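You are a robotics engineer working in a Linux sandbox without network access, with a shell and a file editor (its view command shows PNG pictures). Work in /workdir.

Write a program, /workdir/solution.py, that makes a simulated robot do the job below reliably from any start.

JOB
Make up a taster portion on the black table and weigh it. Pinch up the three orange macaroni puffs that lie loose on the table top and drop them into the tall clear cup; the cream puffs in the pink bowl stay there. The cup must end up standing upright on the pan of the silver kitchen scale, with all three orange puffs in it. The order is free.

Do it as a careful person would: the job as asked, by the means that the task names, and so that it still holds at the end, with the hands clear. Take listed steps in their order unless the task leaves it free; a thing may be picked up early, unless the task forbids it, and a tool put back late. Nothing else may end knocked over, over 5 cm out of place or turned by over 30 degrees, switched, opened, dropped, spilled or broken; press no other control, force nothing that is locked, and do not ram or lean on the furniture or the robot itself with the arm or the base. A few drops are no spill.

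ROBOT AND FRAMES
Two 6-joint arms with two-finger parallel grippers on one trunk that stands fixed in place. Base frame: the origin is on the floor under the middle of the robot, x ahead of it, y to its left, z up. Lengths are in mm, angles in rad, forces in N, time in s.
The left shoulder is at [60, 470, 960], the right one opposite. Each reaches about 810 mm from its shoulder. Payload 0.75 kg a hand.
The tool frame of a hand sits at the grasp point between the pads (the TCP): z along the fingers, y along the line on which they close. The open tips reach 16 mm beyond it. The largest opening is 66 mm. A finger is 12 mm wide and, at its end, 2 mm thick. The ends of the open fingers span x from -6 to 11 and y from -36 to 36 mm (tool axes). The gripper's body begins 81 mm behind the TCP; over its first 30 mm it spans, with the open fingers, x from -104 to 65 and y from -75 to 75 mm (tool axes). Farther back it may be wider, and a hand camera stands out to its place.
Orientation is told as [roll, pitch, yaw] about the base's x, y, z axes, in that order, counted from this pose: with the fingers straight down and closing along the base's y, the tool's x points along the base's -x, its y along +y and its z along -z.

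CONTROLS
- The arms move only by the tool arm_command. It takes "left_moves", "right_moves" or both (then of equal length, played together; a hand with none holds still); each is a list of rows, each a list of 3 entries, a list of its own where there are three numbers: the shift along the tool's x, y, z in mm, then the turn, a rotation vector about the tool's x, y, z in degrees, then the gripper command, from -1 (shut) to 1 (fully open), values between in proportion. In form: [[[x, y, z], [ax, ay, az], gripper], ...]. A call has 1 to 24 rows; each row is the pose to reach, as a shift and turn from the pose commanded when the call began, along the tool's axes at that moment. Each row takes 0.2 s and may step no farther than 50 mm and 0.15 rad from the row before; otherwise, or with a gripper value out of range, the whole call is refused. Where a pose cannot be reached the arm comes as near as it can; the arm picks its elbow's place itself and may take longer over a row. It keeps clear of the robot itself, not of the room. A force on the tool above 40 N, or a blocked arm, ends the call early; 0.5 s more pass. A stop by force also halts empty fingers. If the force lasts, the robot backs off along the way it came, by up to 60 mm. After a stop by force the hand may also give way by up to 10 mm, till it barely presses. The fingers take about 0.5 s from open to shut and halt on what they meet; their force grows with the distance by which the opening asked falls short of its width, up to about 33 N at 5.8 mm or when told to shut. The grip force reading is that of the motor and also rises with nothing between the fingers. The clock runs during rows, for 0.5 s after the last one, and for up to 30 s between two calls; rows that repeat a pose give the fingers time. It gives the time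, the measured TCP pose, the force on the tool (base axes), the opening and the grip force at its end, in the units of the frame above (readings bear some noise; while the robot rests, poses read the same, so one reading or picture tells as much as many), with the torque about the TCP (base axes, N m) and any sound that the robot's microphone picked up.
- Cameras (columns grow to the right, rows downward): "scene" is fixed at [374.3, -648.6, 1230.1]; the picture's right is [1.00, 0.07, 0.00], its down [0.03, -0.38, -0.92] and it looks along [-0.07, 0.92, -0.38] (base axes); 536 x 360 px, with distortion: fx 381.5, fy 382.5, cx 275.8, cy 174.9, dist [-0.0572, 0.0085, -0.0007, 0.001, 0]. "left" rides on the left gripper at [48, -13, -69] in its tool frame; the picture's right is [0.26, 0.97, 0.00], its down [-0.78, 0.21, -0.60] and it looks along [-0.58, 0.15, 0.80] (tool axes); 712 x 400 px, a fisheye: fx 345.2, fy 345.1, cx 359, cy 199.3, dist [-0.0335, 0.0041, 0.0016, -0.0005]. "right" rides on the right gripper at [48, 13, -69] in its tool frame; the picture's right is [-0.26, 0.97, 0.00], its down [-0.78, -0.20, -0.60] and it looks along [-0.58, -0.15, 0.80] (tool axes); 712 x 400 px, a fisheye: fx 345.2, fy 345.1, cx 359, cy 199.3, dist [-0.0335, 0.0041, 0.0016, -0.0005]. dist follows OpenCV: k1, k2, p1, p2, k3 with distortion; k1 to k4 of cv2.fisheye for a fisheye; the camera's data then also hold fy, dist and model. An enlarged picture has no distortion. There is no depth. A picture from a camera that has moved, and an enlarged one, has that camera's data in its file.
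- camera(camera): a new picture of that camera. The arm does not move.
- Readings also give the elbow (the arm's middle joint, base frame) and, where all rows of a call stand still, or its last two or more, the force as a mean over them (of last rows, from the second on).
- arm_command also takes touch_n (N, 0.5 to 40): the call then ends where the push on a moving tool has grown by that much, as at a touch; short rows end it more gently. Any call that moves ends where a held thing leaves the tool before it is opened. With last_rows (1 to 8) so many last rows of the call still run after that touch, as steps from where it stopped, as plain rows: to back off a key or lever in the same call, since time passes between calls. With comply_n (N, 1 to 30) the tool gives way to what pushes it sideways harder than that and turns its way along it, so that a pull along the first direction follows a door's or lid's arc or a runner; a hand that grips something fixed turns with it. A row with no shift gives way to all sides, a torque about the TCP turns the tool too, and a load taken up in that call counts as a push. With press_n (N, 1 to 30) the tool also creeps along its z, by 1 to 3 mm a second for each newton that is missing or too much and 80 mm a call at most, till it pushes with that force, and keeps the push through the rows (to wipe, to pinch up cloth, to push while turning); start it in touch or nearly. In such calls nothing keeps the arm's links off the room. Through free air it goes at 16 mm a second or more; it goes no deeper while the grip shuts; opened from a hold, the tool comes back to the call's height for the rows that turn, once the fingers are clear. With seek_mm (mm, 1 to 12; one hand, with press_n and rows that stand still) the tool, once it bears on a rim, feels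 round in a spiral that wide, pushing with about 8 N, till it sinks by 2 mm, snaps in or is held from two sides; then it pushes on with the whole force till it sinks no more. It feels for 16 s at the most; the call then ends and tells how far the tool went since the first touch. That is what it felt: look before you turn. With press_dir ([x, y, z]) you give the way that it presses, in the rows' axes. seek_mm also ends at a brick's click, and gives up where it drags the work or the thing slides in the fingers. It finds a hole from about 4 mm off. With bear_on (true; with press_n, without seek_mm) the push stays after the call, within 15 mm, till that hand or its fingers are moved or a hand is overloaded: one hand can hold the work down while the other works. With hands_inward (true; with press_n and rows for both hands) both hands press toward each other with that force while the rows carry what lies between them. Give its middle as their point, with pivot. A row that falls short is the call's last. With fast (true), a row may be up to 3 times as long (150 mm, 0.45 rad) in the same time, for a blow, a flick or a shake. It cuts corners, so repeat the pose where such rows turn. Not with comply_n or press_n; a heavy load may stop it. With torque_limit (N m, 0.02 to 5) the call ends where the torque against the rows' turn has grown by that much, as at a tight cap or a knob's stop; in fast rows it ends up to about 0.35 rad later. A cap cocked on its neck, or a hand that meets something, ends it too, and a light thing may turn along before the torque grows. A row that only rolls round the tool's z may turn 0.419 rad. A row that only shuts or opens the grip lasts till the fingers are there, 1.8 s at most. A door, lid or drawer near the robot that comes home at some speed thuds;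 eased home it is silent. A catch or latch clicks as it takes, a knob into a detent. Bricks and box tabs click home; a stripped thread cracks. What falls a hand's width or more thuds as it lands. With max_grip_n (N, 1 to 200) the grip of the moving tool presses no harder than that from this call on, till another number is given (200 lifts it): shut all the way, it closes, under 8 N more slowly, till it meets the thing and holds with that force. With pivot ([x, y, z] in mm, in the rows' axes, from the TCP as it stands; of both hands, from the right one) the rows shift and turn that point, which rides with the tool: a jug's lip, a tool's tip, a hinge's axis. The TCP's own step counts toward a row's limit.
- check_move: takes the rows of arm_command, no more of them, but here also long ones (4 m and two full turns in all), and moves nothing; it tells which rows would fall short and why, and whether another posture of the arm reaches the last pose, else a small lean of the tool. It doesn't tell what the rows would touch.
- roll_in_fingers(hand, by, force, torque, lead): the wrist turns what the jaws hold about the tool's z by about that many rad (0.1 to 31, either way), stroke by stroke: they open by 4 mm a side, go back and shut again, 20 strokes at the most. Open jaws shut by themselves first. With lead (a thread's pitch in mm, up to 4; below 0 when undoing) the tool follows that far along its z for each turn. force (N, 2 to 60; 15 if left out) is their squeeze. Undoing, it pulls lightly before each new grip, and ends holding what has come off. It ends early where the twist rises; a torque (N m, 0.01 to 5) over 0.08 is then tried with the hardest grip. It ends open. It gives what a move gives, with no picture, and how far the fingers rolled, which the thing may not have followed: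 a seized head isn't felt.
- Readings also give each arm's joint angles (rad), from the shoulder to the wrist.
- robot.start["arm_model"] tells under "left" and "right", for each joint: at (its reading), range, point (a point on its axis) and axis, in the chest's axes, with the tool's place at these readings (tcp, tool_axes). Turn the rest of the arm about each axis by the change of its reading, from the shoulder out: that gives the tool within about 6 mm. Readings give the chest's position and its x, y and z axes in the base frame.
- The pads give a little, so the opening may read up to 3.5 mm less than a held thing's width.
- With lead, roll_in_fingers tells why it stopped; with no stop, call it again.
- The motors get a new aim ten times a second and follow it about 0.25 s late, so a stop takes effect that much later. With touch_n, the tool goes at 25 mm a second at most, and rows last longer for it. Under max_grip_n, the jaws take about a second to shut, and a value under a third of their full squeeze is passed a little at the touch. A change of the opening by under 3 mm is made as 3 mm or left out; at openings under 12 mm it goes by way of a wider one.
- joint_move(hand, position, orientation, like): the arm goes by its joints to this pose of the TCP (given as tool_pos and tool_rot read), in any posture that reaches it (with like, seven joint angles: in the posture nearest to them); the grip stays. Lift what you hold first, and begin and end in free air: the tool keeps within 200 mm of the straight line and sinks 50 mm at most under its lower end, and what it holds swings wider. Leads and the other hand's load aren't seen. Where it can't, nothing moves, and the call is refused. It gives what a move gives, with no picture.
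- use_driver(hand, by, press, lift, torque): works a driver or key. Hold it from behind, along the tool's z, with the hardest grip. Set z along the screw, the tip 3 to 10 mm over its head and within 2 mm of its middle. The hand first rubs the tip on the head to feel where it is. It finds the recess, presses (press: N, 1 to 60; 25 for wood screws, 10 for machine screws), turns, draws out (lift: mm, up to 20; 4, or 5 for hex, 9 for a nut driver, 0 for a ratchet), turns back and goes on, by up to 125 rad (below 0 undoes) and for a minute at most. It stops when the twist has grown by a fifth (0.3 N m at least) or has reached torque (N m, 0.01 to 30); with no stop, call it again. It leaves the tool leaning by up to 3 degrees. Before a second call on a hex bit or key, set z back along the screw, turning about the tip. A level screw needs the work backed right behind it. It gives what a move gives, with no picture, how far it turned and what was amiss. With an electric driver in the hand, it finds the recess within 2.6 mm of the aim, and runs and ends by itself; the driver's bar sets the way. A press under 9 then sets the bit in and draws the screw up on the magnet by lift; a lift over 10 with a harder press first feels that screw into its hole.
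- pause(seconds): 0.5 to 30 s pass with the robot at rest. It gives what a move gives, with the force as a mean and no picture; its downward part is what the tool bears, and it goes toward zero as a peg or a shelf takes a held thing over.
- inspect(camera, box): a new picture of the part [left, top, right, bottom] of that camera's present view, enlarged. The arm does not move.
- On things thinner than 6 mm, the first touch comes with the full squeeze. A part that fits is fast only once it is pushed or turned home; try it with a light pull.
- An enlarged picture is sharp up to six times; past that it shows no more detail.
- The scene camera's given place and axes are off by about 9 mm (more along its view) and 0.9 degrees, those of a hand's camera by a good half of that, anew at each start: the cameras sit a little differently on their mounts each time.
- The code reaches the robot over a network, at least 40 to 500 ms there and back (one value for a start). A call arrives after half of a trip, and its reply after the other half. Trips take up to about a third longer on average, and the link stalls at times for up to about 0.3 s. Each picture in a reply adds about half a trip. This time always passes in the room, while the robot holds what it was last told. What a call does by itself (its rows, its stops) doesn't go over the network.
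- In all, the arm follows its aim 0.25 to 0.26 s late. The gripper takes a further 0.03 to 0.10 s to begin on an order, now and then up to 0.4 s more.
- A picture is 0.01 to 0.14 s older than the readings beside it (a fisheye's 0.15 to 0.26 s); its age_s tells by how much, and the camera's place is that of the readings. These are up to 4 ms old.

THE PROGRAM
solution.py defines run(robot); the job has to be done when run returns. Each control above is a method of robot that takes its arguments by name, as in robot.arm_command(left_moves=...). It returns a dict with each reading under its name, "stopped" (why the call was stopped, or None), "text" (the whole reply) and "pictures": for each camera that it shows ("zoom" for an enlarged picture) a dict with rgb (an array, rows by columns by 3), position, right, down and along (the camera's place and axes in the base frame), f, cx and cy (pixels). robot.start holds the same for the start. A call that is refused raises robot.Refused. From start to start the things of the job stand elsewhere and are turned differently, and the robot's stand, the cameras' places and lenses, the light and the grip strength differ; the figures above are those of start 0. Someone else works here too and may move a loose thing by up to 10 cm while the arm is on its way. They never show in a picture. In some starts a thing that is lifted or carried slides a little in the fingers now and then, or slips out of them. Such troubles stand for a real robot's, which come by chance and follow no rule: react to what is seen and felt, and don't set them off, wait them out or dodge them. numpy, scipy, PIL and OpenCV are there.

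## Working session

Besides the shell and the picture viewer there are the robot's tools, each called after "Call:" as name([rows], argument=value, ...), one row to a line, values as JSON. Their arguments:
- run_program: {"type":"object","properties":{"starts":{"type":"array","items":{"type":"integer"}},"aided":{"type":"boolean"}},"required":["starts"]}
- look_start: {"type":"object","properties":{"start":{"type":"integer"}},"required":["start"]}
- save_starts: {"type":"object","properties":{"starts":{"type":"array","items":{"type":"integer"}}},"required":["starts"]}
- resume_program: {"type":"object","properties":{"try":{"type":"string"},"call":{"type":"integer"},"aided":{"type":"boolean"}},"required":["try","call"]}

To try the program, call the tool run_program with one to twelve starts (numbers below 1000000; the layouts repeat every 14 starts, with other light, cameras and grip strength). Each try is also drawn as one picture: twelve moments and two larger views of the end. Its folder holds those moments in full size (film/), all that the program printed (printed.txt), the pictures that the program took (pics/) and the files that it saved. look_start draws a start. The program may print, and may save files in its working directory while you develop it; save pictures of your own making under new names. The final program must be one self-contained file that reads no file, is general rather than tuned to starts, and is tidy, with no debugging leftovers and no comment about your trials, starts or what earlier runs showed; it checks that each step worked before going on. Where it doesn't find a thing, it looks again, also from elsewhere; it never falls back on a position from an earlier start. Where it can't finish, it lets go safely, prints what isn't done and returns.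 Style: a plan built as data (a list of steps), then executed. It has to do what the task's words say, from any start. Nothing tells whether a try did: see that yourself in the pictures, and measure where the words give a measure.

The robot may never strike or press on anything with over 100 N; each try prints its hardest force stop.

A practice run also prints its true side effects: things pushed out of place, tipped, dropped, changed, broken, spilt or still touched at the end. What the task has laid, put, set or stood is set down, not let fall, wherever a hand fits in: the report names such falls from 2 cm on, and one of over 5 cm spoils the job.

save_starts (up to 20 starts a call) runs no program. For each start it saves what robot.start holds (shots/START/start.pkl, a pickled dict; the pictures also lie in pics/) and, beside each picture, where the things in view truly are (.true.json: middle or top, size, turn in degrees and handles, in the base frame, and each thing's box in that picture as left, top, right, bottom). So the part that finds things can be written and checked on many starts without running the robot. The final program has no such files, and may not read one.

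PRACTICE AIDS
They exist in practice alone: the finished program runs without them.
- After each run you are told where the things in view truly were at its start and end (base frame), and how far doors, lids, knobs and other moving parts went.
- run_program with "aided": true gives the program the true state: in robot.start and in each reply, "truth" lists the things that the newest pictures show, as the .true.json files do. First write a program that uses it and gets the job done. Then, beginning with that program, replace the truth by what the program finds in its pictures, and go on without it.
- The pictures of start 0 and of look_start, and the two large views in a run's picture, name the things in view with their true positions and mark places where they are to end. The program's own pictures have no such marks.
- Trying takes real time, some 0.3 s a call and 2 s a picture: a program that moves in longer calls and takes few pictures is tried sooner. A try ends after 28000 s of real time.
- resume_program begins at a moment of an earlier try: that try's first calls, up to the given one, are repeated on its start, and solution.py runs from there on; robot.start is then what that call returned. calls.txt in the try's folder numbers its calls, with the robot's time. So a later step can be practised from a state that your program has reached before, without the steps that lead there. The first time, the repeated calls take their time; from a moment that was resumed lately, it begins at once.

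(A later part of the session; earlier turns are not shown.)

```bash
cd /workdir && cat src/30_see.py
```

```text
# ---------------------------------------------------------------- mapping the table

def stereo_points(a, b):
    """Points of the surfaces that both views show."""
    step, width = np.radians(0.25), np.linalg.norm(b.pos - a.pos)
    base = (b.pos - a.pos) / width
    side = unit(np.cross(a.rot[:, 2] + b.rot[:, 2], base))
    along, about = np.meshgrid(np.arange(-340, 240) * step, np.arange(-260, 260) * step)
    rays = np.sin(along)[..., None] * base + np.cos(along)[..., None] * (
        np.cos(about)[..., None] * np.cross(base, side) + np.sin(about)[..., None] * side)
    details, seen = [], []
    for view in (a, b):
        bright, _, _, free = view.sample(view.pos + 100 * rays)
        around = cv2.GaussianBlur(bright * free, (0, 0), 6) / (cv2.GaussianBlur(np.float32(free), (0, 0), 6) + 1e-6)
        details.append((bright - around) * free)
        seen.append(np.float32(free))
    matcher = cv2.StereoSGBM_create(0, 128, 5, P1=200, P2=1200, disp12MaxDiff=1, preFilterCap=31, uniquenessRatio=12,
                                    speckleWindowSize=40, speckleRange=2, mode=cv2.STEREO_SGBM_MODE_SGBM_3WAY)
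    shift = matcher.compute(*[np.clip(128 + 200 * d, 0, 255).astype(np.uint8) for d in details]) / 16
    rows, columns = np.indices(shift.shape)
    twins = np.dstack([columns - shift, rows])
    slope_a, slope_b = np.gradient(details[0], axis=1), np.gradient(lookup(details[1], twins), axis=1)
    both, aa, bb = (cv2.blur(p, (7, 7)) for p in (slope_a * slope_b, slope_a ** 2, slope_b ** 2))
    good = ((shift > 8) & (both > 0.65 * np.sqrt((aa + 2e-5) * (bb + 2e-5)))
            & (cv2.erode(seen[0] * lookup(seen[1], twins), np.ones((9, 9))) > 0.99))
    parallax = shift[good] * step
    return a.pos + rays[good] * (width * np.cos(along[good] - parallax) / np.sin(parallax))[:, None]


def map_table(views):
    """The table's height, and points of whatever stands well above it."""
    clouds = [stereo_points(a, b) for a, b in combinations(views, 2)
              if 40 < np.linalg.norm(a.pos - b.pos) < 140 and angle_between(a.rot[:, 2], b.rot[:, 2]) < 60]
    clouds = [c[((c > (*REGION[:, 0], 400)) & (c < (*REGION[:, 1], 1000))).all(1)] for c in clouds]
    clouds = [c[np.unique(np.round(c / 4), axis=0, return_index=True)[1]] for c in clouds if len(c)]
    if len(clouds) < 5:
        raise Trouble("too little of the table shows")
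    points = np.concatenate(clouds)
    votes = sum(np.isfinite(cKDTree(c).query(points, distance_upper_bound=7)[0]).astype(int) for c in clouds)
    points = points[votes >= 3]
    if len(points) < 2000:
        raise Trouble("too little of the table shows")
    table = np.bincount(points[:, 2].round().astype(int)).argmax()
    table = np.median(points[np.abs(points[:, 2] - table) < 5, 2])
    return table, points[points[:, 2] > table + 30]


def level_grid(height, cell):
    """Points of a level plane over the region within reach."""
    x, y = np.meshgrid(np.arange(*REGION[0], cell), np.arange(*REGION[1], cell), indexing="ij")
    return np.dstack([x, y, np.full(x.shape, height)])


def matched(image, offsets, weights):
    """For each cell the weighted sum of the image at these offsets (in cells) from it."""
    offsets = np.round(offsets).astype(int)
    reach = np.abs(offsets).max()
    kernel = np.zeros((2 * reach + 1,) * 2, np.float32)
    np.add.at(kernel, tuple(offsets.T + reach), weights)
    return cv2.filter2D(np.float32(image), -1, kernel, borderType=cv2.BORDER_CONSTANT)


def peaks(score, count, apart):
    """The cells of the highest local maxima."""
    cells = np.argwhere(score == ndimage.maximum_filter(score, 2 * apart + 1))
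    return [tuple(cell) for cell in cells[np.argsort(-score[tuple(cells.T)])[:count]]]


# ---------------------------------------------------------------- the scale

class Scale:
    """The scale's pose: the middle of its top, and the heading from its display to its pan."""

    def __init__(self, middle, yaw):
        self.middle, self.yaw = np.array(middle, float), yaw
        self.axes = np.array([toward(yaw), toward(yaw + 90)])
        self.pan = self.middle + PAN_SHIFT * self.axes[0]

    def patch(self, along, across):
        return self.middle + np.array(list(product(along, across))) @ self.axes

    def covers(self, point):
        return (np.abs(self.axes @ (point - self.middle)) < SCALE_HALF_SIZE).all()

    def outline(self):
        """Points of the straight parts of its edge, and their inward normals."""
        points, normals = [], []
        for axis, sign in product((0, 1), (-1, 1)):
            for along in np.arange(15 - SCALE_HALF_SIZE[1 - axis], SCALE_HALF_SIZE[1 - axis] - 14, 3):
                points.append(sign * SCALE_HALF_SIZE[axis] * self.axes[axis] + along * self.axes[1 - axis])
                normals.append(-sign * self.axes[axis])
        return self.middle + np.array(points), np.array(normals)


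def scale_score(views, scale):
    """The share of the scale's visible edge at which it is brighter within than without."""
    points, normals = scale.outline()
    borne = total = 0
    for view in views:
        bright, _, _, free = view.sample(points + np.array([5, -5])[:, None, None] * normals)
        borne += (np.tanh((bright[0] - bright[1]) / 0.2) * free.all(0)).sum()
        total += free.all(0).sum()
    return borne / max(total, 0.6 * len(points))


def find_scale(views, table):
    """The bright rectangle of the scale's size, or None. The end with more detail has the display."""
    cell = 3.0
    grid = level_grid(table + SCALE_HEIGHT, cell)
    slopes, count = 0, 1
    for view in views:
        bright, _, _, free = view.sample(grid)
        slope = np.array(np.gradient(cv2.GaussianBlur(bright, (0, 0), 0.7)))
        free = cv2.erode(np.uint8(free), np.ones((5, 5)))
        slopes, count = slopes + free * slope / (np.linalg.norm(slope, axis=0) + 0.05), count + free
    slopes = slopes / count
    found = []
    for yaw in range(0, 180, 3):
        points, normals = Scale(np.zeros(3), yaw).outline()
        score = sum(matched(slopes[k], points[:, :2] / cell, normals[:, k]) for k in (0, 1))
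        found.append((score.max(), Scale(grid[np.unravel_index(score.argmax(), score.shape)], yaw)))
    scale = max(found, key=lambda entry: entry[0])[1]
    if scale_score(views, scale) < SCALE_SURE:
        return None
    detail = np.linalg.norm(slopes, axis=0)
    ends = [Scale(scale.middle, scale.yaw + flip) for flip in (0, 180)]
    cells = [(end.patch(range(-96, -72, 3), range(-66, 67, 3)) - grid[0, 0])[:, :2] / cell for end in ends]
    return ends[np.argmax([ndimage.map_coordinates(detail, c.T, order=1).mean() for c in cells])]


# ---------------------------------------------------------------- the cup

class Cup:
    """The cup's pose: the middle of its foot and its axis."""

    def __init__(self, foot, axis=UP):
        self.foot, self.axis = np.array(foot, float), unit(axis)
        self.top = self.foot + CUP_HEIGHT * self.axis
        self.tilt = angle_between(self.axis, UP)

    def spokes(self, count):
        angle = np.linspace(0, 2 * np.pi, count, endpoint=False)
        return np.c_[np.cos(angle), np.sin(angle)] @ np.array(square_to(self.axis))

    def circles(self, count):
        """Points and tangents of the two rings and of the foot's edge."""
        spokes = self.spokes(count)
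        points = [self.foot + z * self.axis + r * spokes for z, r in CUP_RINGS + [(1.0, CUP_FOOT_RADIUS)]]
        return np.array(points), np.cross(self.axis, spokes)

    def wall(self):
        spokes = self.spokes(32)
        return np.linspace(self.foot + CUP_FOOT_RADIUS * spokes, self.top + CUP_TOP_RADIUS * spokes, 16).reshape(-1, 3)

    def encloses(self, points, margin):
        along = (points - self.foot) @ self.axis
        across = np.linalg.norm(points - self.foot - along[..., None] * self.axis, axis=-1)
        radius = np.interp(along, (0, CUP_HEIGHT), (CUP_FOOT_RADIUS, CUP_TOP_RADIUS))
        return (along > -margin) & (along < CUP_HEIGHT + margin) & (across < radius + margin)

    def moved(self, old, new):
        """This cup after a tool that holds it has gone from one pose to another."""
        swing = new[1] @ old[1].T
        return Cup(new[0] + swing @ (self.foot - old[0]), swing @ self.axis)


def cup_evidence(view, cup, reach):
    """How well the cup's circles show at offsets across them, up to reach (mm)."""
    points, tangents = cup.circles(72)
    across = unit(np.cross(points - view.pos, tangents))
    across *= np.sign((across * (points - points.mean(1, keepdims=True))).sum(-1, keepdims=True))
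    gap = 6
    offsets = 0.5 * np.arange(-round(2 * reach) - gap, round(2 * reach) + gap + 1)
    bright, pink, _, free = view.sample(points[:, :, None] + across[:, :, None] * offsets[:, None])
    seen = free[..., :-2 * gap] & free[..., 2 * gap:]
    inner, middle, outer = bright[:2, :, :-2 * gap], bright[:2, :, gap:-gap], bright[:2, :, 2 * gap:]
    ridge = np.maximum(middle - np.maximum(inner, outer), 0.7 * (np.minimum(inner, outer) - middle))
    edge = pink[2:, :, gap - 3:-gap - 3] - pink[2:, :, gap + 3:3 - gap]
    strength = np.tanh(np.maximum(np.concatenate([ridge / 0.15, edge / 0.04]), 0))
    return points, across, offsets[gap:-gap], strength * seen, seen


def cup_score(views, cup):
    """The share of the cup's visible circles that the pictures bear out, less what shows just beside them."""
    borne, total = 0.0, 30
    for view in views:
        _, _, offsets, strength, seen = cup_evidence(view, cup, 5.5)
        inside, on, outside = (strength[..., np.abs(offsets - at) <= 1].max(-1) for at in (-4.5, 0, 4.5))
        seen = seen[..., np.abs(offsets) <= 1].any(-1)
        borne, total = borne + (on - (inside + outside) / 2)[seen].sum(), total + seen.sum()
    return borne / total


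def refine_cup(views, cup, keep_axis):
    """Move the cup till its circles lie on what the pictures show."""
    for reach in (7, 5, 3.5, 2.5, 2, 1.5):
        slopes, misses, weights = [], [], []
        for view in views:
            points, across, offsets, strength, _ = cup_evidence(view, cup, reach)
            rated = strength * np.exp(-0.5 * (offsets / reach) ** 2)
            power = strength ** 2 * (np.abs(offsets - offsets[rated.argmax(-1)][..., None]) <= 1.5)
            misses.append(((power * offsets).sum(-1) / (power.sum(-1) + 1e-9)).ravel())
            slopes.append(np.concatenate([across, np.cross(points - cup.top, across)], -1).reshape(-1, 6))
            weights.append((power.max(-1) * 150 / np.linalg.norm(points - view.pos, axis=-1)).ravel())
        slopes, misses, weights = map(np.concatenate, (slopes, misses, weights))
        damping = np.diag([0.3] * 3 + [1e12 if keep_axis else 300.0] * 3)
        step = np.zeros(6)
        for _ in range(4):
            trust = weights / (1 + ((misses - slopes @ step) / (0.35 * reach)) ** 2)
            step = np.linalg.solve(slopes.T @ (slopes * trust[:, None]) + damping, slopes.T @ (trust * misses))
        axis = cup.axis if keep_axis else turn(step[3:]) @ cup.axis
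        cup = Cup(cup.top + step[:3] - CUP_HEIGHT * axis, axis)
    return cup


def best_cup(views, guesses, keep_axis, to_beat=CUP_SURE):
    """The guess that, once refined, the pictures bear out best; None if none beats this score."""
    cups = [refine_cup(views, guess, keep_axis) for guess in guesses]
    scores = [cup_score(views, cup) for cup in cups]
    return cups[np.argmax(scores)] if max(scores) > to_beat else None


def find_cup(views, table):
    """Search for the two white rings of a cup that stands on the table or on the scale; None if none shows."""
    cell = 3.0
    lines = []
    for view in views:
        bright, free = view.layers[..., 0], view.layers[..., 3]
        line = np.tanh(cv2.morphologyEx(bright, cv2.MORPH_TOPHAT, np.ones((7, 7))) / 0.2)
        lines.append(np.dstack([line * free, free]))

    def ring_score(height, radius):
        grid = level_grid(height, cell)
        total = sum(lookup(line, view.project(grid)) for view, line in zip(views, lines))
        mean = total[..., 0] / (total[..., 1] + 2)
        return matched(mean - cv2.blur(mean, (7, 7)), [radius / cell * toward(yaw)[:2] for yaw in range(0, 360, 5)], 1)

    guesses = []
    for floor in (table, table + SCALE_HEIGHT):
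        score = sum(ring_score(floor + height, radius) for height, radius in CUP_RINGS)
        guesses += [Cup(level_grid(floor, cell)[at]) for at in peaks(score, 3, 8)]
    return best_cup(views, guesses, keep_axis=True)


# ---------------------------------------------------------------- the puffs

def orange_patches(view):
    """The pixels of each solid orange patch that lies apart from other warm colours."""
    r, g, b = cv2.GaussianBlur(view.rgb.astype(np.float32), (0, 0), 0.8).transpose(2, 0, 1)
    warmth = r - b
    warm = (warmth > 0.3 * r + 8) & (r > 1.08 * g) & (g > b + 0.2 * warmth)
    tinted = (r - g > 0.2 * r + 8) | warm
    free = view.free(0.5)
    free[[0, -1]] = free[:, [0, -1]] = False
    _, labels, stats, _ = cv2.connectedComponentsWithStats(warm.astype(np.uint8))
    for i in np.flatnonzero((stats[1:, 4] > 20) & (stats[1:, 4] < 9000)) + 1:
        x, y, w, h = stats[i, :4]
        box = np.s_[max(y - 12, 0):y + h + 12, max(x - 12, 0):x + w + 12]
        blob = labels[box] == i
        blob &= warmth[box] > 0.4 * np.percentile(warmth[box][blob], 70)
        hull = cv2.convexHull(np.argwhere(blob)[:, ::-1].astype(np.int32))
        solid = cv2.fillConvexPoly(np.zeros(blob.shape, np.uint8), hull, 1)
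        around = (cv2.dilate(solid, np.ones((13, 13))) > 0) & (cv2.dilate(solid, np.ones((7, 7))) == 0)
        lone = around.any() and tinted[box][around].mean() < 0.3
        if lone and blob.sum() > max(15, 0.6 * solid.sum()) and free[box][solid > 0].all():
            yield np.argwhere(solid)[:, ::-1] + [box[1].start, box[0].start]


def orange_spots(view):
    """Round patches, or round parts of them: for each its ray and the distance at which a puff looks that large."""
    for pixels, count in product(orange_patches(view), range(1, PUFF_COUNT + 1)):
        rays = view.rays(pixels)
        labels = cv2.kmeans(np.float32(rays), count, None, (cv2.TERM_CRITERIA_MAX_ITER, 10, 0), 3,
                            cv2.KMEANS_PP_CENTERS)[1].ravel()
        parts = [rays[labels == label] for label in range(count)]
        spreads = np.sqrt(np.maximum([np.linalg.eigvalsh(np.cov(part.T, bias=True))[1:] for part in parts], 1e-12))
        if (spreads[:, 1] < 1.55 * spreads[:, 0]).all():
            for part, spread in zip(parts, spreads):
                yield unit(part.mean(0)), np.sqrt(PUFF_AREA / (4 * np.pi * spread.prod()))


def find_puffs(views, table, scale):
    """The middles of the puffs that several views show lying on the table or on the scale."""
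    sightings = []
    for view in views:
        for (ray, distance), floor in product(orange_spots(view), (table, scale.middle[2])):
            reach = (floor + PUFF_RADIUS - view.pos[2]) / min(ray[2], -1e-3)
            place = view.pos + reach * ray
            if 0.75 < distance / reach < 1.35 and scale.covers(place) == (floor > table):
                sightings.append((place, ray, reach))
    puffs = []
    while sightings:
        places, rays, reaches = map(np.array, zip(*sightings))
        close = np.linalg.norm(places[:, None] - places, axis=-1) < 7
        group = close[close.sum(1).argmax()]
        sightings = [s for s, place in zip(sightings, places) if np.linalg.norm(place - places[group].mean(0)) > 12]
        if (rays[group] @ rays[group].T).min() > np.cos(np.radians(10)):
            continue
        blind = (np.eye(3) - rays[group, :, None] * rays[group, None]) * (300 / reaches[group, None, None]) ** 2
        blind += np.diag([0, 0, 0.1])
        puff = np.linalg.solve(blind.sum(0), np.einsum("nij,nj->i", blind, places[group]))
        if abs(puff[2] - places[group, 2].mean()) < 4:
            puffs.append(puff)
    return puffs


def facing_patch(view, point, reach, cell):
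    """A square grid of points round this one, at right angles to the line of sight."""
    first, second = square_to(point - view.pos)
    steps = np.arange(-reach, reach + cell / 2, cell)
    return point + steps[:, None, None] * first + steps[:, None] * second


def disc(radius, inner=0.0):
    """The offsets of the cells within this radius (in cells) and not within the inner one."""
    cells = np.indices((2 * int(radius) + 1,) * 2).reshape(2, -1).T - int(radius)
    distance = np.linalg.norm(cells, axis=1)
    return cells[(distance <= radius) & (distance >= inner)]


def puff_near(view, place):
    """The middle of the puff that this view shows near this place, or None."""
    grid = facing_patch(view, place, 26, 1.0)
    _, _, orange, free = view.sample(grid)
    body, around = disc(PUFF_RADIUS + 1.5), disc(PUFF_RADIUS + 6, PUFF_RADIUS + 3)
    score = matched(orange * free, body, 1 / len(body)) - matched(orange * free, around, 0.5 / len(around))
    score, grid = score[14:-14, 14:-14], grid[14:-14, 14:-14]
    if score.max() < 0.3:
        return None
    ray = grid[score > 0.93 * score.max()].mean(0) - view.pos
    return view.pos + ray * (place[2] - view.pos[2]) / ray[2]


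def puffs_in(view, cup):
    """How many puffs this view shows on the cup's floor."""
    cell = 0.5
    middle = cup.foot + (PUFF_RADIUS + 3) * cup.axis
    grid = facing_patch(view, middle, CUP_FOOT_RADIUS + 4, cell)
    _, _, orange, free = view.sample(grid)
    mask = (cv2.GaussianBlur(orange, (0, 0), 1.5) > 0.5) & free
    mask = ndimage.binary_opening(mask & (np.linalg.norm(grid - middle, axis=-1) < CUP_FOOT_RADIUS + 4), iterations=3)
    return int(mask.sum() * cell ** 2 / PUFF_AREA + 0.75)
```

```bash
cd /workdir && cat src/10_core.py src/15_things.py src/20_calib.py
```

```text
"""Stands the clear cup on the kitchen scale and drops the three loose orange puffs into it.

The arms calibrate themselves on pictures of their hand cameras, which also give a map of the table.
The plan is a list of steps, each with the condition that it brings about. The first step whose
condition does not hold is run next, so whatever slips or is moved is looked for and taken up again.
Lengths are in mm, in the base frame.
"""
from collections import Counter, namedtuple
from functools import cached_property, partial
from itertools import combinations, product

import cv2
import numpy as np
from scipy import ndimage, sparse
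from scipy.spatial import cKDTree
from scipy.spatial.transform import Rotation

HANDS = ("left", "right")
UP = np.array([0.0, 0.0, 1.0])
FINGERS_DOWN = np.diag([-1.0, 1.0, -1.0])
JOINTS = [0, 1, 3, 4, 5, 6]      # the third joint of the readings is a dummy
FULL_OPENING = 66.0
WRIST_LENGTH, WRIST_REACH = 200.0, 595.0
CAMERA_ON_HAND = np.array([48.0, 0.0, -69.0])
# A finger's cross-sections in tool axes: z, least and greatest x, thickness.
FINGER_SECTIONS = [(16, -2, 9, 2), (0, -6, 13, 7), (-20, -11, 18, 13), (-40, -16, 23, 19), (-55, -24, 32, 24),
                   (-70, -24, 32, 24), (-85, -24, 32, 24)]
# Balls that enclose a finger (y from its pad) and the rest of the hand, in tool axes: x, y, z, radius.
FINGER_BALLS = np.array([(0, 1, 13, 4), (7, 1, 13, 4), (3, 3, 2, 8), (3, 5, -12, 12), (3, 8, -30, 17),
                         (4, 12, -58, 27)], float)
HAND_BALLS = np.array([(0, y, -96, 26) for y in (-55, -28, 0, 28, 55)] + [
    (50, 0, -80, 28), (-45, 0, -115, 32), (-80, 0, -118, 32), (0, 0, -135, 42), (0, 0, -185, 42)], float)


class Trouble(Exception):
    """A step did not work."""


def attempt(name, act):
    """Run an action; tells whether it went without trouble."""
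    try:
        act()
    except Trouble as trouble:
        print(f"{name}: {trouble}")
        return False
    return True


# ---------------------------------------------------------------- geometry

def turn(vector):
    return cv2.Rodrigues(np.asarray(vector, float))[0]


def turn_vector(matrix):
    return Rotation.from_matrix(matrix).as_rotvec()


def unit(v):
    v = np.asarray(v, float)
    return v / np.maximum(np.linalg.norm(v, axis=-1, keepdims=True), 1e-12)


def level(v):
    return v * np.array([1.0, 1.0, 0.0])


def heading(v):
    return np.degrees(np.arctan2(v[1], v[0]))


def toward(yaw):
    return np.array([np.cos(np.radians(yaw)), np.sin(np.radians(yaw)), 0.0])


def angle_between(a, b):
    return np.degrees(np.arccos(np.clip(unit(a) @ unit(b), -1, 1)))


def square_to(v):
    """Two unit vectors at right angles to v and to each other."""
    first = unit(np.cross(v, np.eye(3)[np.abs(v).argmin()]))
    return first, np.cross(unit(v), first)


def attitude(yaw, tilt, bank=0.0):
    """Tool axes: the fingers point down and by tilt (degrees) toward the heading yaw."""
    return Rotation.from_euler("ZYX", [yaw, -tilt, bank], degrees=True).as_matrix() @ FINGERS_DOWN


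def aimed(camera, target):
    """The tool pose that has the camera here and the target where the fingers do not hide it."""
    rot = attitude(heading(target - camera), angle_between(target - camera, -UP) - 18)
    return camera - rot @ CAMERA_ON_HAND, rot


def shifted(pose, by):
    return pose[0] + by, pose[1]


# ---------------------------------------------------------------- arms

class Link:
    """The robot, with its latest readings."""

    def __init__(self, robot):
        self.robot, self.state = robot, dict(robot.start)

    def call(self, control, **arguments):
        try:
            reply = getattr(self.robot, control)(**arguments)
        except self.robot.Refused as refusal:
            raise Trouble(f"{control} was refused: {refusal}") from refusal
        self.state.update(reply)
        return reply


class Arm:
    """One arm: its kinematics, its calibration and its friction-compensated moves."""

    def __init__(self, link, hand):
        self.link, self.hand = link, hand
        start = link.robot.start
        model = start["arm_model"][hand]
        chest, axes = np.array(start["chest position"]), np.array(start["chest axes"]).T
        self.home = np.array(model["at"])[JOINTS]
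        self.limits = np.array(model["range"])[JOINTS]
        self.points = np.array(model["point"])[JOINTS] @ axes.T + chest
        self.axes = unit(np.array(model["axis"])[JOINTS] @ axes.T)
        self.home_tcp = axes @ model["tcp"] + chest
        self.home_rot = Rotation.from_matrix(axes @ np.array(model["tool_axes"]).T).as_matrix()
        self.shoulder = self.points[1]
        self.side = np.sign(self.shoulder[1])
        self.offset = np.zeros(6)        # true joint angles less those read
        self.mount = np.zeros(6)         # the camera's true place on the hand less the given one
        self.opening = FULL_OPENING      # as last commanded
        self.command = None              # joint angles as last commanded; None while they are not known

    def chain(self, q):
        """TCP, tool axes, joint axes and joint points at these joint angles."""
        rot, shift = np.eye(3), np.zeros(3)
        axes, points = np.empty((6, 3)), np.empty((6, 3))
        for i in range(6):
            axes[i], points[i] = rot @ self.axes[i], rot @ self.points[i] + shift
            rot = rot @ turn(self.axes[i] * (q[i] - self.home[i]))
            shift = points[i] - rot @ self.points[i]
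        return rot @ self.home_tcp + shift, rot @ self.home_rot, axes, points

    def solve(self, pos, rot, q):
        """Joint angles near q that give this pose, or None."""
        q = np.array(q, float)
        scale = np.array([1, 1, 1, 200, 200, 200.0])
        for _ in range(40):
            p, r, axes, points = self.chain(q)
            miss = np.r_[pos - p, turn_vector(rot @ r.T)] * scale
            if np.abs(miss).max() < 0.01:
                return q
            jac = np.vstack([np.cross(axes, p - points).T, axes.T]) * scale[:, None]
            step = np.linalg.solve(jac.T @ jac + 4 * np.eye(6), jac.T @ miss)
            q += step * min(1.0, 0.4 / np.abs(step).max())
        return None

    def strain(self, q):
        """0 at ease; 1 or more with the elbow stretched, the wrist straight or a joint at its limit."""
        if q is None:
            return np.inf
        q = q - self.offset
        room = np.minimum(q - self.limits[:, 0], self.limits[:, 1] - q).min()
        return max(0.0, (1.0 - q[2]) / 0.4, (0.45 - q[4]) / 0.3, (0.15 - room) / 0.12, abs(q[3]) - 1.0)

    def posture(self, pos, rot):
        """True joint angles for this pose, with the elbow up and the wrist bent down, or None."""
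        wrist = pos - WRIST_LENGTH * rot[:, 2] - self.shoulder
        if np.linalg.norm(wrist) > WRIST_REACH:
            return None
        swing = np.radians(heading(wrist) - heading(self.points[4] - self.shoulder))
        q = np.array([self.home[0] + swing * self.axes[0, 2], 0.4, 1.5, 0.0, 1.1, 0.0])
        _, near, axes, _ = self.chain(q)
        q[5] = turn_vector(rot @ near.T) @ axes[5]
        q = self.solve(pos, rot, q)
        if q is not None:
            q = (q + np.pi) % (2 * np.pi) - np.pi
        return q if self.strain(q) < 1 else None

    def raised(self, q, height):
        """The posture q with the TCP lifted to this height by shoulder and elbow, if it is lower."""
        q, pos = q.copy(), self.chain(q)[0]
        goal = pos + max(height - pos[2], 0) * (UP - 0.1 * unit(level(pos - self.shoulder)))
        for _ in range(6):
            pos, _, axes, points = self.chain(q)
            jac = np.cross(axes, pos - points)[:3].T
            q[:3] += np.linalg.solve(jac.T @ jac + 2000 * np.eye(3), jac.T @ (goal - pos))
        return q

    def balls(self, q, opening):
        """Centres and radii of balls that enclose the hand and the forearm."""
        pos, rot, _, points = self.chain(q)
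        finger = FINGER_BALLS + [0, opening / 2, 0, 0]
        hand = np.r_[finger, finger * [1, -1, 1, 1], HAND_BALLS]
        forearm = np.linspace(points[4], points[2], 6)[1:]
        return np.r_[pos + hand[:, :3] @ rot.T, forearm], np.r_[hand[:, 3], np.full(len(forearm), 38.0)]

    def reading(self, name):
        return self.link.state[f"{self.hand}_{name}"]

    def joints(self):
        """The joint angles as read, refined by the pose as read."""
        rough = np.array(self.reading("joint angles"))[JOINTS]
        rot = Rotation.from_euler("xyz", self.reading("tool_rot")).as_matrix() @ FINGERS_DOWN
        fine = self.solve(np.array(self.reading("tool_pos")), rot, rough)
        return fine if fine is not None and np.abs(fine - rough).max() < 0.05 else rough

    def pose(self):
        """The true TCP and tool axes."""
        return self.chain(self.joints() + self.offset)[:2]

    def dead_band(self, q):
        """By how much the command leads each joint as it moves down and up its range."""
        tcp, _, axes, points = self.chain(q)
        lever = np.abs(np.cross(0.6 * points[4] + 0.4 * tcp - points, UP) * axes).sum(1)
        low = -np.array([2, 3 + 0.082 * lever[1], 0.048 * lever[2], 3, 5, 3]) / 1000
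        return low, np.array([2, -3, 0.5, 2, 2, 3]) / 1000

    def commanded(self):
        """The joint angles last commanded; if they are not known, the present pose is commanded first."""
        if self.command is None:
            q = self.joints()
            q = q + np.mean(self.dead_band(q), axis=0)
            pos, rot = self.chain(q)[:2]
            self.link.call("joint_move", hand=self.hand, position=pos.tolist(),
                           orientation=Rotation.from_matrix(rot @ FINGERS_DOWN).as_euler("xyz").tolist(),
                           like=np.insert(q, 2, 0.0).tolist())
            self.command = q
        return self.command

    def divided(self, stations, step):
        """Postures between these, no more than step (mm, of the hand's parts) apart."""
        path = []
        for before, after in zip(stations, stations[1:]):
            poses = [self.chain(q)[:2] for q in np.linspace(before, after, 4)]
            way = max(max(np.linalg.norm(p1 - p0), 330 * np.linalg.norm(turn_vector(r1 @ r0.T)))
                      for (p0, r0), (p1, r1) in zip(poses, poses[1:]))
            path += list(np.linspace(before, after, 2 + int(3 * way / step))[1:])
        return path

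    def send(self, stations, **options):
        """Command these joint angles row by row."""
        path = self.divided([self.commanded()] + stations, 43)
        for first in range(0, len(path), 24):
            part = path[first:first + 24]
            pos, rot = self.chain(self.command)[:2]
            rows = []
            for q in part:
                p, r = self.chain(q)[:2]
                rows.append([(rot.T @ (p - pos)).tolist(), np.degrees(turn_vector(rot.T @ r)).tolist(),
                             float(2 * self.opening / FULL_OPENING - 1)])
            reply = self.link.call("arm_command", **{self.hand + "_moves": rows}, **options)
            self.command = part[-1]
            if reply["stopped"] or np.abs(self.joints() - self.command).max() > 0.15:
                self.command = None
                raise Trouble(f"the {self.hand} arm stopped short: {reply['stopped']}")

    def follow(self, path):
        """Go through these true joint angles, leading each joint by its dead band."""
        lead = self.commanded() - self.joints()
        at = self.joints()
        held = lead.copy() if np.abs(path[-1] - self.offset - at).max() < 0.05 else None
        rows = []
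        for q in np.array(path) - self.offset:
            low, high = self.dead_band(q)
            if held is not None:
                low, high = np.minimum(low, held), np.maximum(high, held)
            rising, falling = q > at + 0.001, q < at - 0.001
            lead = np.where(rising, high, np.where(falling, low, np.clip(lead, low, high)))
            at = np.where(rising | falling, q, at)
            rows.append(at + lead)
        self.send(rows + rows[-1:] * 2)

    def move(self, goal, step=14.0, within=None):
        """Go straight to the goal pose; with within (mm), correct the arrival till it is that near."""
        for _ in range(3):
            path = [self.joints() + self.offset]
            pos, rot = self.chain(path[0])[:2]
            swing = turn_vector(goal[1] @ rot.T)
            count = 1 + int(max(np.linalg.norm(goal[0] - pos), 330 * np.linalg.norm(swing)) / step)
            for part in np.arange(1, count + 1) / count:
                path.append(self.solve(pos + part * (goal[0] - pos), turn(part * swing) @ rot, path[-1]))
                if self.strain(path[-1]) > max(1.3, self.strain(path[0])):
                    raise Trouble(f"the {self.hand} arm cannot reach {np.round(goal[0])}")
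            self.follow(path[1:])
            miss = np.linalg.norm(self.pose()[0] - goal[0])
            if within is None or miss < within:
                break
        if miss > 10:
            raise Trouble(f"the {self.hand} arm is {miss:.0f} mm off its goal")

    def grip(self, opening, force=200.0):
        """Open or shut the fingers where they are; gives the opening reached."""
        self.opening = opening
        self.send([self.commanded()], max_grip_n=force)
        self.send([self.command] * 2)
        return self.reading("grip_width")

    def holds(self, widths):
        return self.opening == 0 and widths[0] < self.reading("grip_width") < widths[1]

    def look(self, box=None):
        """A new picture of the hand camera, or an enlarged one of this part of it."""
        if box is None:
            return View(self, self.link.call("camera", camera=self.hand)["pictures"][self.hand])
        return View(self, self.link.call("inspect", camera=self.hand, box=box)["pictures"]["zoom"])


# ---------------------------------------------------------------- cameras

def lookup(image, pixels):
    """Bilinear samples of an image; zero outside it."""
    flat = pixels.reshape(-1, 2).astype(np.float32)
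    padded = np.pad(flat, ((0, -len(flat) % 1024), (0, 0))).reshape(-1, 1024, 2)
    values = cv2.remap(image, padded, None, cv2.INTER_LINEAR)
    return values.reshape(-1, *image.shape[2:])[:len(flat)].reshape(*pixels.shape[:-1], *image.shape[2:])


class View:
    """A picture of a hand camera, with the camera's calibrated pose."""

    PINHOLE = (1 / 3, 2 / 15, 17 / 315, 62 / 2835)     # the fisheye terms that give no distortion

    def __init__(self, arm, picture):
        self.arm, self.rgb = arm, picture["rgb"]
        self.q, self.opening = arm.joints(), arm.reading("grip_width")
        self.focal = np.array([picture["f"], picture.get("fy", picture["f"])], float)
        self.middle = np.array([picture["cx"], picture["cy"]], float)
        self.dist = picture["dist"][:4] if picture.get("model") == "fisheye" else self.PINHOLE
        tcp, rot = arm.chain(self.q)[:2]
        given = np.array([picture["right"], picture["down"], picture["along"]], float).T
        self.on_hand = rot.T @ (picture["position"] - tcp), rot.T @ Rotation.from_matrix(given).as_matrix()
        self.update()

    def placed(self, offset, mount):
        tcp, rot = self.arm.chain(self.q + offset)[:2]
        return tcp + rot @ (self.on_hand[0] + mount[:3]), rot @ turn(mount[3:]) @ self.on_hand[1]

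    def update(self):
        self.pos, self.rot = self.placed(self.arm.offset, self.arm.mount)
        self.tcp, self.tool = self.arm.chain(self.q + self.arm.offset)[:2]

    def bend(self, angle):
        square, (k1, k2, k3, k4) = angle * angle, self.dist
        return 1 + square * (k1 + square * (k2 + square * (k3 + square * k4)))

    def project(self, points):
        local = (np.asarray(points, float) - self.pos) @ self.rot
        across = np.hypot(local[..., 0], local[..., 1]) + 1e-9
        angle = np.minimum(np.arctan2(across, local[..., 2]), 1.7)
        return local[..., :2] * (angle * self.bend(angle) / across)[..., None] * self.focal + self.middle

    def local_rays(self, pixels):
        xy = (np.asarray(pixels, float) - self.middle) / self.focal
        bent = np.linalg.norm(xy, axis=-1) + 1e-9
        angle = bent
        for _ in range(8):
            angle = bent / self.bend(angle)
        return np.concatenate([xy * (np.sin(angle) / bent)[..., None], np.cos(angle)[..., None]], axis=-1)

    def rays(self, pixels):
        return self.local_rays(pixels) @ self.rot.T

    def free(self, margin):
        """Mask of the pixels that neither the fingers nor the lens's border hide."""
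        rows, columns = self.rgb.shape[:2]
        grid = np.stack(np.meshgrid(np.arange(columns), np.arange(rows)), -1)
        mask = (np.linalg.norm((grid - self.middle) / self.focal, axis=-1) < 1.02).astype(np.uint8)
        for side in (-1, 1):
            outline = [self.project(self.tcp + np.array(
                [[x, side * (self.opening / 2 + y), z] for x in (back - margin, front + margin)
                 for y in (-margin, thick + margin)]) @ self.tool.T) for z, back, front, thick in FINGER_SECTIONS]
            for near, far in zip(outline, outline[1:]):
                cv2.fillConvexPoly(mask, cv2.convexHull(np.r_[near, far].round().astype(np.int32)), 0)
        return mask > 0

    @cached_property
    def layers(self):
        """Per pixel: brightness (as a logarithm), pinkness, orangeness and whether it is free."""
        r, g, b = cv2.GaussianBlur(self.rgb.astype(np.float32), (0, 0), 0.7).transpose(2, 0, 1)
        pink = cv2.GaussianBlur((r - g) / (r + g + 30), (0, 0), 0.7)
        orange = (np.clip(((r - b) / (r + 10) - 0.13) / 0.14, 0, 1)
                  * np.clip(((g - b) / np.maximum(r - b, 1) - 0.25) / 0.15, 0, 1))
        return np.dstack([np.log((r + g + b) / 3 + 20), pink, orange, self.free(1.5)]).astype(np.float32)

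    def sample(self, points):
        """The layers where these points show, and which of the points are in sight."""
        bright, pink, orange, free = np.moveaxis(lookup(self.layers, self.project(points)), -1, 0)
        return bright, pink, orange, free > 0.99


# ---------------------------------------------------------------- the things

REGION = np.array([[150, 870], [-510, 570]])     # x and y of where they are looked for
PUFF_COUNT = 3
PUFF_RADIUS, PUFF_AREA = 8.0, 270.0              # the area of its outline
CUP_HEIGHT, CUP_FOOT_RADIUS, CUP_TOP_RADIUS = 149.0, 26.0, 43.3
CUP_RINGS = [(149.0, 44.2), (128.7, 42.3)]       # its white rings: height and radius
SCALE_HALF_SIZE, SCALE_HEIGHT = (110.0, 85.0), 18.0
PAN_SHIFT, PAN_RADIUS = 18.0, 70.0               # the pan's middle lies off the scale's, away from the display
CUP_SURE, SCALE_SURE = 0.24, 0.6                 # the scores from which a sighting counts


# ---------------------------------------------------------------- calibration

def features(view):
    """Rays (camera axes) and descriptors of the picture's SIFT features."""
    grey = 255 * (view.rgb.mean(2) / 255) ** 0.6
    grey = cv2.resize(grey, None, fx=1.5, fy=1.5, interpolation=cv2.INTER_CUBIC)
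    free = cv2.resize(view.free(3.0).astype(np.uint8), grey.shape[::-1], interpolation=cv2.INTER_NEAREST)
    sift = cv2.SIFT_create(2500, contrastThreshold=0.01, enable_precise_upscale=True)
    keys, words = sift.detectAndCompute(np.clip(grey, 0, 255).astype(np.uint8), free)
    if len(keys) < 2:
        return np.zeros((0, 3)), np.zeros((0, 128), np.float32)
    pixels = (np.array([key.pt for key in keys]) + 0.5) / 1.5 - 0.5
    return view.local_rays(pixels), np.sqrt(words / (words.sum(1, keepdims=True) + 1e-6))


def epipolar_miss(rays_a, rays_b, baseline):
    """The angle by which pairs of rays fail to meet."""
    na, nb = np.cross(baseline, rays_a), np.cross(baseline, rays_b)
    return (na * rays_b).sum(-1) / np.sqrt((na ** 2).sum(-1) + (nb ** 2).sum(-1) + 1e-9)


class Calibration:
    """Finds both arms' joint offsets and camera mounts from features shared by their pictures."""

    SPREAD = np.tile(np.r_[np.radians([1.5, 1.5, 1.5, 3, 3, 3]), 5, 4, 8, np.radians([0.35] * 3)], 2)
    WOBBLE = np.r_[0.4, 0.4, 0.4, np.radians([0.08] * 3)]

    def __init__(self, arms):
        self.arms, self.views, self.features, self.matches = arms, [], [], []
        self.fitted = False

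    def add(self, view):
        rays, words = features(view)
        for i, (other, (other_rays, other_words)) in enumerate(zip(self.views, self.features)):
            baseline = view.pos - other.pos
            if np.linalg.norm(baseline) < 25 or min(len(rays), len(other_rays)) < 20:
                continue
            likeness = words @ other_words.T
            best = likeness.argmax(1)
            distance = np.sqrt(np.maximum(2 - 2 * np.partition(likeness, -2, axis=1)[:, -2:], 0))
            a, b = other_rays[best] @ other.rot.T, rays @ view.rot.T
            good = ((distance[:, 1] < 0.8 * distance[:, 0]) & (likeness.argmax(0)[best] == np.arange(len(best)))
                    & (np.abs(epipolar_miss(a, b, unit(baseline))) < (0.02 if self.fitted else 0.16))
                    & (np.linalg.norm(other_rays[best] - rays, axis=1) > 0.01))
            if good.sum() >= 10:
                self.matches.append((i, len(self.views), best[good], np.flatnonzero(good)))
        self.views.append(view)
        self.features.append((rays, words))

    def poses(self, values):
        by_hand = dict(zip(HANDS, values.reshape(2, 2, 6)))
        placed = [view.placed(*by_hand[view.arm.hand]) for view in self.views]
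        return np.array([p for p, _ in placed]), np.array([r for _, r in placed])

    def fit(self):
        """Adjust the arms' calibration; gives the number of feature pairs that agree with it."""
        if not self.matches:
            return 0
        first = np.concatenate([np.full(len(a), i) for i, _, a, _ in self.matches])
        second = np.concatenate([np.full(len(b), j) for _, j, _, b in self.matches])
        rays_a = np.concatenate([self.features[i][0][a] for i, _, a, _ in self.matches])
        rays_b = np.concatenate([self.features[j][0][b] for _, j, _, b in self.matches])
        count = len(self.views)
        values = np.concatenate([np.r_[self.arms[h].offset, self.arms[h].mount] for h in HANDS])
        wobble = np.zeros((count, 6))
        prior = np.r_[self.SPREAD, np.tile(self.WOBBLE, count)] ** -2.0
        widths = [2, 1, 0.7, 0.7] if self.fitted else [30, 20, 12, 8, 5, 3, 2, 1.5, 1, 0.7, 0.7, 0.7, 0.7]
        for stage, width in enumerate(np.array(widths) / 345):
            pos, rot = self.poses(values)
            effect = np.zeros((count, 6, len(prior)))
            for k, nudge in enumerate(np.diag(self.SPREAD * 1e-3)):
                p, r = self.poses(values + nudge)
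                effect[:, :, k] = np.c_[p - pos, turn_vector(r @ rot.transpose(0, 2, 1))] / nudge[k]
            if width < 2.5 / 345:
                effect[:, :, 24:] = np.eye(6 * count).reshape(count, 6, -1)
            pos, rot = pos + wobble[:, :3], Rotation.from_rotvec(wobble[:, 3:]).as_matrix() @ rot
            a, b = np.einsum("nij,nj->ni", rot[first], rays_a), np.einsum("nij,nj->ni", rot[second], rays_b)
            baseline = pos[second] - pos[first]
            along = unit(baseline)
            miss = epipolar_miss(a, b, along)
            size = np.sqrt((np.cross(along, a) ** 2).sum(1) + (np.cross(along, b) ** 2).sum(1) + 1e-9)[:, None]
            normal = np.cross(a, b)
            by_shift = (normal - along * (normal * along).sum(1, keepdims=True)) / size
            by_shift /= np.linalg.norm(baseline, axis=1, keepdims=True)
            slopes = np.c_[-by_shift, np.cross(a, np.cross(b, along)) / size,
                           by_shift, np.cross(b, np.cross(along, a)) / size]
            weight = 1 / (1 + (miss / width) ** 2) ** 2 / (1.5 * width) ** 2
            columns = np.c_[6 * first[:, None] + np.arange(6), 6 * second[:, None] + np.arange(6)]
            jac = sparse.csr_matrix((slopes.ravel(), columns.ravel(), 12 * np.arange(len(miss) + 1)),
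                                    shape=(len(miss), 6 * count))
            effect = effect.reshape(6 * count, -1)
            hessian = effect.T @ (jac.T @ jac.multiply(weight[:, None])).toarray() @ effect + np.diag(prior)
            gradient = effect.T @ (jac.T @ (weight * miss)) + prior * np.r_[values, wobble.ravel()]
            step = np.linalg.solve(hessian, -gradient)
            values, wobble = values + step[:24], wobble + step[24:].reshape(count, 6)
        for hand, (offset, mount) in zip(HANDS, values.reshape(2, 2, 6)):
            self.arms[hand].offset, self.arms[hand].mount = offset, mount
        for view in self.views:
            view.update()
        self.fitted = True
        return int((np.abs(miss) < 1 / 345).sum())
```

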